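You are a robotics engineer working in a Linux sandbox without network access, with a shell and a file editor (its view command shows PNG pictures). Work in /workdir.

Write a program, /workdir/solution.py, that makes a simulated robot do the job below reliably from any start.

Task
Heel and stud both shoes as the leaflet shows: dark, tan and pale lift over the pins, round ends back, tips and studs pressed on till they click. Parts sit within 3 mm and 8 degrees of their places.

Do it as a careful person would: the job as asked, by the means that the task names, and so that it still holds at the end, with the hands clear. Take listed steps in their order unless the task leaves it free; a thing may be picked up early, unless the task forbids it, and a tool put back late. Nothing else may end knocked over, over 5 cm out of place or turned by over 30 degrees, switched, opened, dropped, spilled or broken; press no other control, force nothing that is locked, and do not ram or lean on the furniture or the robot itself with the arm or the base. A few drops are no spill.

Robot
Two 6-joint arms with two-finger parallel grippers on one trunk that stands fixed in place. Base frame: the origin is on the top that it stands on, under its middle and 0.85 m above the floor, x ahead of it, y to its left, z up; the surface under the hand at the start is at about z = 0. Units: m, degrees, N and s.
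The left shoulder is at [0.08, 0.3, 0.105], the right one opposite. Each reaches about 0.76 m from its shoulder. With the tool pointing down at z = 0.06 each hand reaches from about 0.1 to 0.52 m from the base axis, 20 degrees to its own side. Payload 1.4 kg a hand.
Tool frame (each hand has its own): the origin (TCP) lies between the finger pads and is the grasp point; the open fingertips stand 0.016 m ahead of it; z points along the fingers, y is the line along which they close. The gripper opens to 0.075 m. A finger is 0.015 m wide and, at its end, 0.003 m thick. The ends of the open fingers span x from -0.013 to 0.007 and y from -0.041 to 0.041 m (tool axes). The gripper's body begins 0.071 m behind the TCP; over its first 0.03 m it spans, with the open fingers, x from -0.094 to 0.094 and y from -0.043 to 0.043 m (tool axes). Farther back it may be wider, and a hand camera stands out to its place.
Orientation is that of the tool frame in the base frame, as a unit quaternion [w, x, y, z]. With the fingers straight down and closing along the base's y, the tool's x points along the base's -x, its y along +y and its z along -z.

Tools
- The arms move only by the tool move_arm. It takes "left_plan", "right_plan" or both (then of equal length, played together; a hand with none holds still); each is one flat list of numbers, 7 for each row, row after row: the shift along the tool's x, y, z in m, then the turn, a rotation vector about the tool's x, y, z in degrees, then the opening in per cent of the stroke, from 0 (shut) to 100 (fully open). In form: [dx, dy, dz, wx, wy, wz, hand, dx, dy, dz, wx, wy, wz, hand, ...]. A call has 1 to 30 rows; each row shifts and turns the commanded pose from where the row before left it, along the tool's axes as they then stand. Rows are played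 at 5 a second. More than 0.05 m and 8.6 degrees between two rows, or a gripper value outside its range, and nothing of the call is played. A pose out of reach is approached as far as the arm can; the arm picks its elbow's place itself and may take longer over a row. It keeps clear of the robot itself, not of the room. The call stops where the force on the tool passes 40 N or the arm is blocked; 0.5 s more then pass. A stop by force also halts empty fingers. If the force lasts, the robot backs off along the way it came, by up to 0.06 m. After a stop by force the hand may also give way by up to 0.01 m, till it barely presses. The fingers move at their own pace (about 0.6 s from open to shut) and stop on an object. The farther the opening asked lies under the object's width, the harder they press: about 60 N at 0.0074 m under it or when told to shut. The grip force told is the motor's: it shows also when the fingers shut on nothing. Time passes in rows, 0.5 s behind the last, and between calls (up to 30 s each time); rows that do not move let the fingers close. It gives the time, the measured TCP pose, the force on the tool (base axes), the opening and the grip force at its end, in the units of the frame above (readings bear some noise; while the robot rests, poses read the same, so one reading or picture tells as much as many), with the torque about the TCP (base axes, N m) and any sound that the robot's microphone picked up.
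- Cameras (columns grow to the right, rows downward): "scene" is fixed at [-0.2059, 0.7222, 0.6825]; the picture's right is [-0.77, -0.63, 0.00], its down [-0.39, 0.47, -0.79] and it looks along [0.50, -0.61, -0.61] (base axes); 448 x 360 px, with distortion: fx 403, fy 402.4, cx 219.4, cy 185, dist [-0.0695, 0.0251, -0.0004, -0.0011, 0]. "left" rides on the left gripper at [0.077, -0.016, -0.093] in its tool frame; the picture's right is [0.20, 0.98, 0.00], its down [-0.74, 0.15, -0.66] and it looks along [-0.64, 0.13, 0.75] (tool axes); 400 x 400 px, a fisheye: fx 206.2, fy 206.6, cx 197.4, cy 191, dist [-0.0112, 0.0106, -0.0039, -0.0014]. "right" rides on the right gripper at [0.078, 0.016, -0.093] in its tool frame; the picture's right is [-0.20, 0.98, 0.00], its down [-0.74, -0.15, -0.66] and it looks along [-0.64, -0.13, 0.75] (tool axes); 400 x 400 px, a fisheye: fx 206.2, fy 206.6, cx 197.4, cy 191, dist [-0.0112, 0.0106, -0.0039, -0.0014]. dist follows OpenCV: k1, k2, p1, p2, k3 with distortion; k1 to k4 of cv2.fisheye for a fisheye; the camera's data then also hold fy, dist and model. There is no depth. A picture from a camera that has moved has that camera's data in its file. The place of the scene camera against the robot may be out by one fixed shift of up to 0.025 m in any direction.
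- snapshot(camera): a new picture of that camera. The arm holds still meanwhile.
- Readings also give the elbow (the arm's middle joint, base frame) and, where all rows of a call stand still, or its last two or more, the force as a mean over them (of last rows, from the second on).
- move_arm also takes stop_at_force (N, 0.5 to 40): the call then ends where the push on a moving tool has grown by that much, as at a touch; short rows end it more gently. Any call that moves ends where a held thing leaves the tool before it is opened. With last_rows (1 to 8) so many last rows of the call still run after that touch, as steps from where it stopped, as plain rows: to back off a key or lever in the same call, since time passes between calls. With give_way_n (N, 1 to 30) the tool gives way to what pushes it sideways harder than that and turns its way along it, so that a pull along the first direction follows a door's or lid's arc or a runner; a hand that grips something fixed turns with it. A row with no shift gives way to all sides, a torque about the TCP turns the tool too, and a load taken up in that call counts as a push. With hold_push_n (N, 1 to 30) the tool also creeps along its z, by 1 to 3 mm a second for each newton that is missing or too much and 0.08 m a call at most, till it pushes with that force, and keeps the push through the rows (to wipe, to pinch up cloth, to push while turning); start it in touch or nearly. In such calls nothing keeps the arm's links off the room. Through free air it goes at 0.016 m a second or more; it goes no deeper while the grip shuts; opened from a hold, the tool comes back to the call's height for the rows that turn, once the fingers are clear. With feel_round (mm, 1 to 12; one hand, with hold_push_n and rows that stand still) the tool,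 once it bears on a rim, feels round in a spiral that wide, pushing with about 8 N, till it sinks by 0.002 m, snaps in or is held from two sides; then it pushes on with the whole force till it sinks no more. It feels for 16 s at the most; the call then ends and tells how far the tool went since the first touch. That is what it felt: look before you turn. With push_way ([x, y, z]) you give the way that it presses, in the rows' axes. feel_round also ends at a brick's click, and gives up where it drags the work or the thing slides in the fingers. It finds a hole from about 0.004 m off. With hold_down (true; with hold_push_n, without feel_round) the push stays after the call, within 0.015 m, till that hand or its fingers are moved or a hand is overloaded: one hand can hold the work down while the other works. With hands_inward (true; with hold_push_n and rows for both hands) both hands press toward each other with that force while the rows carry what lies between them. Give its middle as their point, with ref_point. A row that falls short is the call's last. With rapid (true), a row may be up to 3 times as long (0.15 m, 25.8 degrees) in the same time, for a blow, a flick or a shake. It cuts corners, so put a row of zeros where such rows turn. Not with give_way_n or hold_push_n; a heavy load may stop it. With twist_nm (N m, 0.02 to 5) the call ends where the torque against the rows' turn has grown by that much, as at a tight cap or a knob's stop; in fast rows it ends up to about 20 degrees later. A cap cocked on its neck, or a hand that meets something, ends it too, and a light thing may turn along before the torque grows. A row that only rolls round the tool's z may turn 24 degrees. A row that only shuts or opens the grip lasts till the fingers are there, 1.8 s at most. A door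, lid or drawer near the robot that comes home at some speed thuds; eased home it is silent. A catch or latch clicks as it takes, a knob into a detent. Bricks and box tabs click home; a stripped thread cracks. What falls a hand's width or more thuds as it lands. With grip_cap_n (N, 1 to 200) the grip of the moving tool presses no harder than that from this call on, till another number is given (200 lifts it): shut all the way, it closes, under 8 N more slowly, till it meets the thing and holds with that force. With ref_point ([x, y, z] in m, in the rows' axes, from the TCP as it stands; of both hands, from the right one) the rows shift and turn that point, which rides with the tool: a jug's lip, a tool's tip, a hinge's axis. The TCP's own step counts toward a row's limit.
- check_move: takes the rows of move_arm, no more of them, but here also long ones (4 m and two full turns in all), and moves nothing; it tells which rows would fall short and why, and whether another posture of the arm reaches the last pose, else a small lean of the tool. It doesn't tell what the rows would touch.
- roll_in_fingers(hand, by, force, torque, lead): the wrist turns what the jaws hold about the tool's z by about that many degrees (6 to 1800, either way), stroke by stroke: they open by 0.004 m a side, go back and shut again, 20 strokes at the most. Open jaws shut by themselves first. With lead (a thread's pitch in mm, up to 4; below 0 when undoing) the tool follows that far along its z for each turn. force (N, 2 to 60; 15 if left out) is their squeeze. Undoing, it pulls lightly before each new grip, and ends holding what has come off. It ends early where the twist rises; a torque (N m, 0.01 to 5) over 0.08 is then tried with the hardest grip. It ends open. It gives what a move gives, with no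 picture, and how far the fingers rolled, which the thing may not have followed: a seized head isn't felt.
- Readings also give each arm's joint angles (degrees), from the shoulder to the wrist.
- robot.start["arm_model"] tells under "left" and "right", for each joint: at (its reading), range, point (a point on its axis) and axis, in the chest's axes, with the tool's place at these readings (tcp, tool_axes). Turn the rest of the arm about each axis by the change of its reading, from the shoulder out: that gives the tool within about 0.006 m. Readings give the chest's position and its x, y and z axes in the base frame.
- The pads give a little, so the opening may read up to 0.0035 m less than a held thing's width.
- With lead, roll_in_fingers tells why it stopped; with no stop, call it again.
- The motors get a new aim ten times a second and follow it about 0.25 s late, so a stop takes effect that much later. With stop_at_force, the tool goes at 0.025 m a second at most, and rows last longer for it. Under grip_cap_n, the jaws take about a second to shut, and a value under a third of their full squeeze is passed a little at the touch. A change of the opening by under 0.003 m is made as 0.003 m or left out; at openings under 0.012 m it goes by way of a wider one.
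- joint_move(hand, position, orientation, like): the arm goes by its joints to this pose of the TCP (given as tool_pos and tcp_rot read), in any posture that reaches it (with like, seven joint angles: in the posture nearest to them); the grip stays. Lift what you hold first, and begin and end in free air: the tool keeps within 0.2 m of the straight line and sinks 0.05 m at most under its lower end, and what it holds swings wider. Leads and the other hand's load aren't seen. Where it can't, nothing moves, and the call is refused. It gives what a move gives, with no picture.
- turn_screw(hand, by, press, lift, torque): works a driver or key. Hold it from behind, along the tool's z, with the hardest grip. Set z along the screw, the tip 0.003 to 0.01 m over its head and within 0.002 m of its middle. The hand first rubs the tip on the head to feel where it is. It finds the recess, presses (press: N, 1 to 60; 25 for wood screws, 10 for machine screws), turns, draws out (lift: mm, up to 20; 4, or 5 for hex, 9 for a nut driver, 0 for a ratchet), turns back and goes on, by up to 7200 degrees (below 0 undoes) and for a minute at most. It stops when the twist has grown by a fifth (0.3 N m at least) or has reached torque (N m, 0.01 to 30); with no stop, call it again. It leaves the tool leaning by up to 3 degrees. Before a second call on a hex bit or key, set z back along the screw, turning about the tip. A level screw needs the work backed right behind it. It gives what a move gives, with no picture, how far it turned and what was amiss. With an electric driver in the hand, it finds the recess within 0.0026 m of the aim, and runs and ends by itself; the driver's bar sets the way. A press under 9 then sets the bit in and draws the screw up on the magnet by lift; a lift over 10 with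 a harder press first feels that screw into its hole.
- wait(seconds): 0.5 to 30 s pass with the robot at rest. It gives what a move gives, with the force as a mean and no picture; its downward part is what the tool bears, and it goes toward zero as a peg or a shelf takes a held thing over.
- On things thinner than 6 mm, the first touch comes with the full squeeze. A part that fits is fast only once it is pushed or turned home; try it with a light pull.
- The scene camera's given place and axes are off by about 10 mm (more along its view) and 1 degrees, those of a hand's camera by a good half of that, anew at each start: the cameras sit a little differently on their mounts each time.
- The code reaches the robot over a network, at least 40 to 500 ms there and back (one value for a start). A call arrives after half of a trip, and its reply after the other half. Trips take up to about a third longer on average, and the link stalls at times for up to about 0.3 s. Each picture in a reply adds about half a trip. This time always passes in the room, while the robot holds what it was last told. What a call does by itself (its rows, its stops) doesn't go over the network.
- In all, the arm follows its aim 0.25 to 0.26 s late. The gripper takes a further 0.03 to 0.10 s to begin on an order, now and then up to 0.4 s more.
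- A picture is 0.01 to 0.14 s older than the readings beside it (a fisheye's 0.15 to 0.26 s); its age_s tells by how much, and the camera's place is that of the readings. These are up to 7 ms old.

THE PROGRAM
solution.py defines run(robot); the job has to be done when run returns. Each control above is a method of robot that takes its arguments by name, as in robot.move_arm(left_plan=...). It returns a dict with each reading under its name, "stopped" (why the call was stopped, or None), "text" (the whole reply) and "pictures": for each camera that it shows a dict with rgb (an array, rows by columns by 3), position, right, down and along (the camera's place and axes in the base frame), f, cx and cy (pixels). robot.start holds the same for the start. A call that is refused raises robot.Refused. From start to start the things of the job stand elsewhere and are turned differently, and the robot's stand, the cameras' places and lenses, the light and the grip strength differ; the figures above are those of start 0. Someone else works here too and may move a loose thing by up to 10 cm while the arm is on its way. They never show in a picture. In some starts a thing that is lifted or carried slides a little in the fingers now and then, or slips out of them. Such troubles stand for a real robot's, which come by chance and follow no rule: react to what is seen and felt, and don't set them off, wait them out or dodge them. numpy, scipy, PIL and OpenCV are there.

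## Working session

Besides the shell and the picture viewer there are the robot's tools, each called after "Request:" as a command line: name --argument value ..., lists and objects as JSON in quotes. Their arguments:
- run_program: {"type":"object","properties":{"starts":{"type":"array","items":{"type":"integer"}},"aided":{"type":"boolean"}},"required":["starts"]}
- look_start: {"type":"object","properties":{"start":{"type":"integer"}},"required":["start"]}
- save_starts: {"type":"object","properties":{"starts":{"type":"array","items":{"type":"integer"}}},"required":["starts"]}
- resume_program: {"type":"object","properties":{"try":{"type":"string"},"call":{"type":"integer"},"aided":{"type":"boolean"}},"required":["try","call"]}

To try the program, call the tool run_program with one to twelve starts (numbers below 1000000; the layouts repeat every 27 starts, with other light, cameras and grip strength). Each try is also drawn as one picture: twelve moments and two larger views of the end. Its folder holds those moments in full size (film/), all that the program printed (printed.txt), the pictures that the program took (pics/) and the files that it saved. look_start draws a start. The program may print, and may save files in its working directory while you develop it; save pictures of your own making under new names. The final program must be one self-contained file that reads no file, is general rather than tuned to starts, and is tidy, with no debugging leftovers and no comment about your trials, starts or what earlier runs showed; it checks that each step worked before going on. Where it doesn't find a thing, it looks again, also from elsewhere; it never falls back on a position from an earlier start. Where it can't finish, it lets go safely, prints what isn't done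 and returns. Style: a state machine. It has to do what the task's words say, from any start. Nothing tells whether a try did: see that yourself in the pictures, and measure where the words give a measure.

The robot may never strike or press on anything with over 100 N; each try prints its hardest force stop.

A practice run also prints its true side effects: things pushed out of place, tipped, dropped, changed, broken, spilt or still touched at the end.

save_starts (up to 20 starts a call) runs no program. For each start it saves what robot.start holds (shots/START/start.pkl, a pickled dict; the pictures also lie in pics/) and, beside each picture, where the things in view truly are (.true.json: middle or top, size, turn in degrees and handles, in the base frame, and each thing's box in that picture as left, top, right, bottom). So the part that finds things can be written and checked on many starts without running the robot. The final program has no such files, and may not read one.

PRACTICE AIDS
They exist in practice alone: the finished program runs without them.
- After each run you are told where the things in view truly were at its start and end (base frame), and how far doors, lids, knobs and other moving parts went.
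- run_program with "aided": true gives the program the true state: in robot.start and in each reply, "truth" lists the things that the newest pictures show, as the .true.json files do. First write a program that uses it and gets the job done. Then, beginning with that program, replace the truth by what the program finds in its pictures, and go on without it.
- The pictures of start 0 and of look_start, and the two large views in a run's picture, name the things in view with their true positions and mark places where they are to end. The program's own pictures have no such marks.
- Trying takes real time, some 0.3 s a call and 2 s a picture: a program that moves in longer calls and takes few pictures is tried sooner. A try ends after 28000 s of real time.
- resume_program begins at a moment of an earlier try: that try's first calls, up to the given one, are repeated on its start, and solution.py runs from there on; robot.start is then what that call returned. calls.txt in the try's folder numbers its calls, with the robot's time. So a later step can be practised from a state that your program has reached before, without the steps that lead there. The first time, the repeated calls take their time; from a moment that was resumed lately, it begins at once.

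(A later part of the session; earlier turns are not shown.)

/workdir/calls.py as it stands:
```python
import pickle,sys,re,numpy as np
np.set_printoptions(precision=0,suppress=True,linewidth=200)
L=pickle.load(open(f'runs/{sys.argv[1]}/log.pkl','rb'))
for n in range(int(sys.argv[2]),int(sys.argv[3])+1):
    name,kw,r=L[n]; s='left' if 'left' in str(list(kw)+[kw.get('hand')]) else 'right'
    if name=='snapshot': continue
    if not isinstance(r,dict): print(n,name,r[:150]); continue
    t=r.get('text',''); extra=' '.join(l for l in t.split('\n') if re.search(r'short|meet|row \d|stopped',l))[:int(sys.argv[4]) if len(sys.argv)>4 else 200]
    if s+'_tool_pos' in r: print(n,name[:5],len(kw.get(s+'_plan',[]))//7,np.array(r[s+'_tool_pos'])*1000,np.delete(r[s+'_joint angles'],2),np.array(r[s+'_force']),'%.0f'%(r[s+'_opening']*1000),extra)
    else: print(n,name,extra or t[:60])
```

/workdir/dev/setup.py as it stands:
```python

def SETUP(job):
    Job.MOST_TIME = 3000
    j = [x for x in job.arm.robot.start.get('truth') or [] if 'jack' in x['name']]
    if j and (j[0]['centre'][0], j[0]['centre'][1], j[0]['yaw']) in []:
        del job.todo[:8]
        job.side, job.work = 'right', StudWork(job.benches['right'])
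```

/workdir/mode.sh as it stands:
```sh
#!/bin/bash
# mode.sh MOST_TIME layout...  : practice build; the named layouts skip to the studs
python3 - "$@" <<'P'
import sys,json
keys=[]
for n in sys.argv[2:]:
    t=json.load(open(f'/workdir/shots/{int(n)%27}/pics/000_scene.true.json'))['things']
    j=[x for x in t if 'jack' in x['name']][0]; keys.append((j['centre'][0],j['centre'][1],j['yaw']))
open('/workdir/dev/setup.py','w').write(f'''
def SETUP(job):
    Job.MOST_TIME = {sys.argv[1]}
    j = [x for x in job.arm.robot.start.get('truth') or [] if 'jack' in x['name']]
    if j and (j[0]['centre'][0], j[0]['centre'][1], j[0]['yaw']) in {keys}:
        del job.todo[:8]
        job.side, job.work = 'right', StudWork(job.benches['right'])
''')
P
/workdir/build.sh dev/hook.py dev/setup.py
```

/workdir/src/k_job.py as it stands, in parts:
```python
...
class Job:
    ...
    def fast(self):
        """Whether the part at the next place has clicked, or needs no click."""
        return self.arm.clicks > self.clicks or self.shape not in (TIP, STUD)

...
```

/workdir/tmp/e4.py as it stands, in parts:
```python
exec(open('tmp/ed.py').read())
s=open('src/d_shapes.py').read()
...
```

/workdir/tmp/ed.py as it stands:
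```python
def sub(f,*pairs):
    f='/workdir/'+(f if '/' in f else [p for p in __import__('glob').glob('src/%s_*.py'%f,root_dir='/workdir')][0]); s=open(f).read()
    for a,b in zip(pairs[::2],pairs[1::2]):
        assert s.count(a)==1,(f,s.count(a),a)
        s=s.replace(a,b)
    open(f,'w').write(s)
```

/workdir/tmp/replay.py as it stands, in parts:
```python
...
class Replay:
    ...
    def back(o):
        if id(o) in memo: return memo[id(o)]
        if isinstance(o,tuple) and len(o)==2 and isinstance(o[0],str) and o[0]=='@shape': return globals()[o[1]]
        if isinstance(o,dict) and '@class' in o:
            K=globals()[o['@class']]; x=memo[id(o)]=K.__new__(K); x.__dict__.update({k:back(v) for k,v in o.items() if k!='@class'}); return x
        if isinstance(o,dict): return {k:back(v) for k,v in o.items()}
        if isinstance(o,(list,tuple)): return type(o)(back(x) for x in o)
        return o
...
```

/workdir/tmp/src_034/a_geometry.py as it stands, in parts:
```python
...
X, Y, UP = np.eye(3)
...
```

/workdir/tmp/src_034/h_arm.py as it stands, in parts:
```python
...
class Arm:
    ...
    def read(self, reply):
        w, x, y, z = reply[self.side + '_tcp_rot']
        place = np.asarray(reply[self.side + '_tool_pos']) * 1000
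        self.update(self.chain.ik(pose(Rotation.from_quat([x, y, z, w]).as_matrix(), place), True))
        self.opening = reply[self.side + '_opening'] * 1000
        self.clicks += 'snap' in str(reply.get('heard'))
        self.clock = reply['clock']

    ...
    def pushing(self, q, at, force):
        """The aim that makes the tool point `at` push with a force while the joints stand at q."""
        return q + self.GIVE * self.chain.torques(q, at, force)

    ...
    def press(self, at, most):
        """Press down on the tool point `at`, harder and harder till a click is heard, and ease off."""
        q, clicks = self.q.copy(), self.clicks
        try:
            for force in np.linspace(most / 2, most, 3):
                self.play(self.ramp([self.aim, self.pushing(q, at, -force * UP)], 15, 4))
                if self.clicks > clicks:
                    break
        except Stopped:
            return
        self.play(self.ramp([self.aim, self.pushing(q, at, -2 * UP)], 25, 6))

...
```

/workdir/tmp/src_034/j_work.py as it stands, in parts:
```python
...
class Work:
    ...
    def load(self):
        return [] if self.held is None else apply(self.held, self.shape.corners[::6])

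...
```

```bash
cd /workdir; grep -c "HEARD.*pop" runs/03[0-4]*/verbose.txt | grep -v ":0"; for r in $(grep -l "HEARD.*pop" runs/03[0-4]*/verbose.txt); do echo "== $r"; grep -B3 -A2 "HEARD.*pop" $r | cut -c1-150; done | head -120
```

```text
runs/031_start83/verbose.txt:1
runs/034_start141/verbose.txt:1
runs/034_start143/verbose.txt:1
runs/034_start153/verbose.txt:1
runs/034_start155/verbose.txt:1
== runs/031_start83/verbose.txt
   thread True [0. 0.] [-1.  -1.7  0.1] | err [-0.  -0.6 -1.3] tilt 2/1
SEAT t=622 call=476 todo=5
   HEARD snap call 479
   HEARD pop call 480
   press (27,) [ 0.8  0.4  0.3  0.1 -0.2 -0. ] [-0.8, -0.7, 28.0]
VERIFY t=633 call=483 todo=5
== runs/034_start141/verbose.txt
   thread True [0. 0.] [-1.  -0.1  0.3] | err [ 0.9  1.4 -1.1] tilt 2/0
SEAT t=1200 call=908 todo=1
   HEARD snap call 911
   HEARD pop call 912
   press (27,) [ 0.5  0.5 -0.2  0.   0.1  0.1] [-2.1, -0.4, 26.7]
VERIFY t=1210 call=915 todo=1
== runs/034_start143/verbose.txt
   thread True [0. 0.] [0.1 0.4 0.3] | err [ 1.2  0.6 -1. ] tilt 2/3
SEAT t=1195 call=879 todo=1
   HEARD snap call 882
   HEARD pop call 883
   press (27,) [ 0.3  0.6 -0.3  0.2  0.1  0.1] [0.0, 2.7, 28.0]
VERIFY t=1206 call=886 todo=1
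== runs/034_start153/verbose.txt
   thread True [0. 0.] [-0.4 -0.9  0.5] | err [ 0.7  0.2 -0.9] tilt 1/2
SEAT t=1140 call=783 todo=1
   HEARD snap call 786
   HEARD pop call 787
   press (27,) [ 0.8  0.4 -0.3  0.1 -0.1 -0.2] [-0.4, 0.9, 26.2]
VERIFY t=1151 call=790 todo=1
== runs/034_start155/verbose.txt
   thread True [0. 0.] [ 1.5  2.2 -0.7] | err [ 2.6  2.2 -2.1] tilt 3/3
SEAT t=652 call=458 todo=5
   HEARD snap call 459
   HEARD pop call 460
   press (27,) [ 0.9  0.2 -0.9 -0.   0.1 -0.1] [2.5, 2.9, 19.4]
   HEARD snap call 461
```

```bash
cd /workdir && python3 calls.py 034_start141 906 916 220; python3 calls.py 034_start143 878 887 220
```

```text
906 move_ 13 [283. -74. 168.] [ 46. -26. 127.  27.  92.   1.] [ 5.  3. -0.] 16 
907 move_ 14 [289. -70. 162.] [ 46. -12. 112.  43.  91.   1.] [ 0. -1.  1.] 16 
909 move_ 4 [287. -71. 159.] [ 46. -12. 113.  43.  91.   1.] [ 1.  2. 17.] 16 
910 move_ 3 [286. -72. 152.] [ 46. -12. 113.  44.  91.   1.] [-0.  1. 20.] 16 
911 move_ 3 [284. -72. 150.] [ 46. -11. 113.  44.  90.   1.] [-2. -0. 27.] 16 
912 move_ 7 [291. -70. 162.] [ 46. -12. 112.  43.  92.   0.] [-1. -1.  1.] 16 
913 move_ 1 [290. -70. 162.] [ 46. -12. 112.  43.  92.   0.] [1. 0. 4.] 27 
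914 move_ 5 [290. -70. 186.] [ 46. -11. 106.  49.  92.   1.] [-1. -3. -3.] 27 
915 joint 0 [290. -70. 186.] [ 46. -11. 106.  49.  92.   1.] [-1. -3. -3.] 27 
878 move_ 14 [253. -63. 158.] [ 50. -12. 111.  49.  89.   0.] [-0. -3.  2.] 17 
880 move_ 3 [252. -65. 155.] [ 50. -12. 112.  49.  89.   0.] [-2. -0. 12.] 17 
881 move_ 3 [250. -66. 149.] [ 50. -12. 112.  49.  89.   0.] [ 2.  2. 21.] 17 
882 move_ 3 [250. -67. 148.] [ 50. -12. 112.  50.  89.  -0.] [ 0.  3. 28.] 17 
883 move_ 6 [254. -62. 158.] [ 50. -12. 111.  49.  89.   0.] [2. 2. 4.] 17 
884 move_ 1 [254. -64. 157.] [ 50. -12. 111.  49.  89.   0.] [ 0. -1.  2.] 27 
885 move_ 5 [254. -64. 180.] [ 50. -11. 105.  55.  89.   0.] [-2. -2. -4.] 27 
886 joint 0 [254. -64. 181.] [ 50. -11. 105.  55.  89.   0.] [-2. -2. -3.] 27 
```

```bash
cd /workdir && cat > score.py <<'P'
"""Strict score of aided runs from the last truth seen of each place, plus sounds."""
import pickle,sys,glob,collections,numpy as np
sounds=collections.Counter(); stops=collections.Counter()
for d in sorted(sum((glob.glob(f'/workdir/runs/{a}*') for a in sys.argv[1:]),[])):
    try: L=pickle.load(open(d+'/log.pkl','rb'))
    except Exception as e: print(d,'no log'); continue
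    j=[x for x in L[0][2].get('truth') or [] if 'jack' in x['name']]
    heard=[(n,r['heard']) for n,(a,k,r) in enumerate(L) if isinstance(r,dict) and r.get('heard')]
    for n,h in heard: sounds[repr(h)]+=1
    for a,k,r in L:
        if isinstance(r,dict) and r.get('stopped'): stops[r['stopped']]+=1
    net=sum(str(h).count('snap')-str(h).count('pop') for n,h in heard)
    if not j: print(d[-14:],'net clicks',net); continue
    j=j[0]; c=np.array(j['centre'])*1000; a=np.radians(j['yaw']+90); R=np.array([[np.cos(a),-np.sin(a)],[np.sin(a),np.cos(a)]])
    places={}
    for s in (1,-1):
        for x,y in ((67,18),(25,21)):
            for t in (1,-1): places['stud',s,x,t]=(np.r_[c[:2]+R@[x,s*99.85+t*y],137],'sole stud')
        for nm,x,z in (('dark',-87.6,110),('tan',-86.7,120),('pale',-85.7,130),('tip',-84.7,140)):
            places[nm,s]=(np.r_[c[:2]+R@[x,s*99.85],z],nm)
    last={}
    for a_,k,r in L:
        if isinstance(r,dict) and r.get('truth'):
            for key,(p,nm) in places.items():
                for x in r['truth']:
                    if nm in x['name'] and np.linalg.norm(np.array(x['centre'])*1000-p)<9: last[key]=(np.array(x['centre'])*1000-p,x.get('tilt'),x['yaw'])
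    bad=[(k,np.round(v[0],1).tolist(),v[1]) for k,v in last.items() if abs(v[0][2])>0.5 or np.linalg.norm(v[0][:2])>2.6 or (v[1] or 0)>3]
    miss=[k for k in places if k not in last]
    print(d.split('/')[-1],'net',net,'OK' if not bad and not miss else ('missing %d'%len(miss),bad[:3]))
print(sounds); print(stops)
P
python3 score.py 030 031 032 033 034 | cut -c1-200
```

```text
030_start10 net 10 OK
030_start54 net 10 OK
030_start55 net 10 OK
030_start56 net 10 OK
030_start57 net 10 ('missing 1', [])
030_start59 net 10 OK
030_start6 net 1 ('missing 9', [])
030_start63 net 10 OK
030_start67 net 10 OK
030_start69 net 10 OK
030_start70 net 10 OK
030_start8 net 10 ('missing 1', [])
031_start100 net 10 ('missing 1', [])
031_start104 net 10 OK
031_start82 net 10 OK
031_start83 net 7 ('missing 2', [(('stud', 1, 25, -1), [-0.8, -1.1, 1.0], 0)])
031_start84 net 10 OK
031_start85 net 5 ('missing 5', [])
031_start87 net 10 OK
031_start89 net 10 ('missing 1', [])
031_start91 net 10 ('missing 0', [(('stud', -1, 25, -1), [-1.1, -0.6, 3.0], 1)])
031_start93 net 10 ('missing 1', [])
031_start95 net 10 OK
031_start99 net 10 OK
032_start100 net 10 ('missing 1', [])
032_start104 net 10 OK
032_start110 net 10 OK
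032_start114 net 10 OK
032_start115 net 9 ('missing 1', [])
032_start118 net 10 ('missing 1', [(('dark', 1), [-2.7, -0.3, 0.0], 0)])
032_start83 net 10 ('missing 0', [(('stud', -1, 67, -1), [-2.1, -1.8, 0.0], 0)])
032_start84 net 10 OK
032_start85 net 10 OK
032_start91 net 10 ('missing 0', [(('dark', 1), [-2.7, -0.3, 0.0], 0), (('stud', -1, 25, -1), [-2.1, -0.6, 4.0], 4)])
032_start95 net 10 ('missing 0', [(('dark', 1), [-2.7, -0.3, 0.0], 0)])
032_start99 net 10 OK
033_start115 net 10 OK
033_start118 net 10 ('missing 1', [(('dark', 1), [-2.7, -0.3, 0.0], 0)])
033_start121 net 10 ('missing 1', [])
033_start122 net 10 ('missing 0', [(('dark', 1), [-2.7, -0.3, 0.0], 0)])
033_start124 net 10 OK
033_start127 net 10 ('missing 1', [])
033_start128 net 10 OK
033_start133 net 10 OK
033_start36 net 9 ('missing 1', [(('dark', -1), [-3.4, 0.8, 0.0], 0), (('tan', -1), [-3.3, 0.8, 0.0], 0), (('pale', -1), [-3.3, -0.2, 0.0], 0)])
033_start57 net 9 ('missing 2', [])
033_start70 net 10 OK
033_start93 net 10 ('missing 1', [])
034_start124 net 10 OK
034_start133 net 10 OK
034_start140 net 10 OK
034_start141 net 9 ('missing 0', [(('stud', -1, 25, -1), [-1.8, -0.4, 1.0], 0)])
034_start143 net 9 ('missing 0', [(('stud', -1, 25, -1), [-1.0, -0.2, 1.0], 0)])
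034_start146 net 10 ('missing 1', [])
034_start149 net 10 ('missing 0', [(('dark', 1), [-2.7, -0.3, 0.0], 0)])
034_start153 net 9 ('missing 0', [(('stud', -1, 25, -1), [-1.0, -0.2, 1.0], 0)])
034_start155 net 10 OK
034_start158 net 10 OK
034_start36 net 10 OK
034_start57 net 10 ('missing 1', [])
Counter({"'snap'": 582, "'pop'": 5, "'thud'": 1})
Counter({'stopped in row 4 (right hand): the arm was blocked (hand on something outside); the commanded pose is now the measured one': 36, 'stopped in row 3 (right hand): the arm was blocked (hand on 
```

```bash
cd /workdir && python3 - <<'P'
exec(open('tmp/ed.py').read())
sub('h','''        self.clicks += 'snap' in str(reply.get('heard'))
''','''        heard = str(reply.get('heard'))
        self.clicks += heard.count('snap') - heard.count('pop')
''','''        """Press down on the tool point `at`, harder and harder till a click is heard, and ease off."""
''','''        """Press on the tool point `at` ever harder till a click is heard, and ease off without pulling back."""
''','''self.pushing(q, at, -2 * UP)], 25, 6))''','''self.pushing(q, at, -7 * UP)], 25, 6))''')
sub('k','''        """Whether the part at the next place has clicked, or needs no click."""
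''','''        """Whether the part at the next place has clicked and not popped out again, or needs no click."""
''')
P
./mode.sh 3600 && python3 tmp/dry.py 0 | tail -1; rm -rf tmp/src_035; cp -r src tmp/src_035; sed -n 880,888p runs/034_start143/calls.txt | cut -c1-260; ls runs/034_start143/pics | head -5; ls runs/034_start143/film
```

```text
real 4 robot 43 cpu 5 {}
880 1197.4 s move_arm
881 1198.7 s move_arm
882 1200.1 s move_arm
883 1202.0 s move_arm
884 1203.2 s move_arm
885 1204.9 s move_arm
886 1205.9 s joint_move
887 1206.1 s snapshot
888 1206.8 s check_move
000_left.json
000_left.png
000_right.json
000_right.png
000_scene.json
00_0s.png
01_37s.png
02_87s.png
03_132s.png
04_207s.png
05_290s.png
06_445s.png
07_612s.png
08_757s.png
09_886s.png
10_1093s.png
11_1212s.png
```

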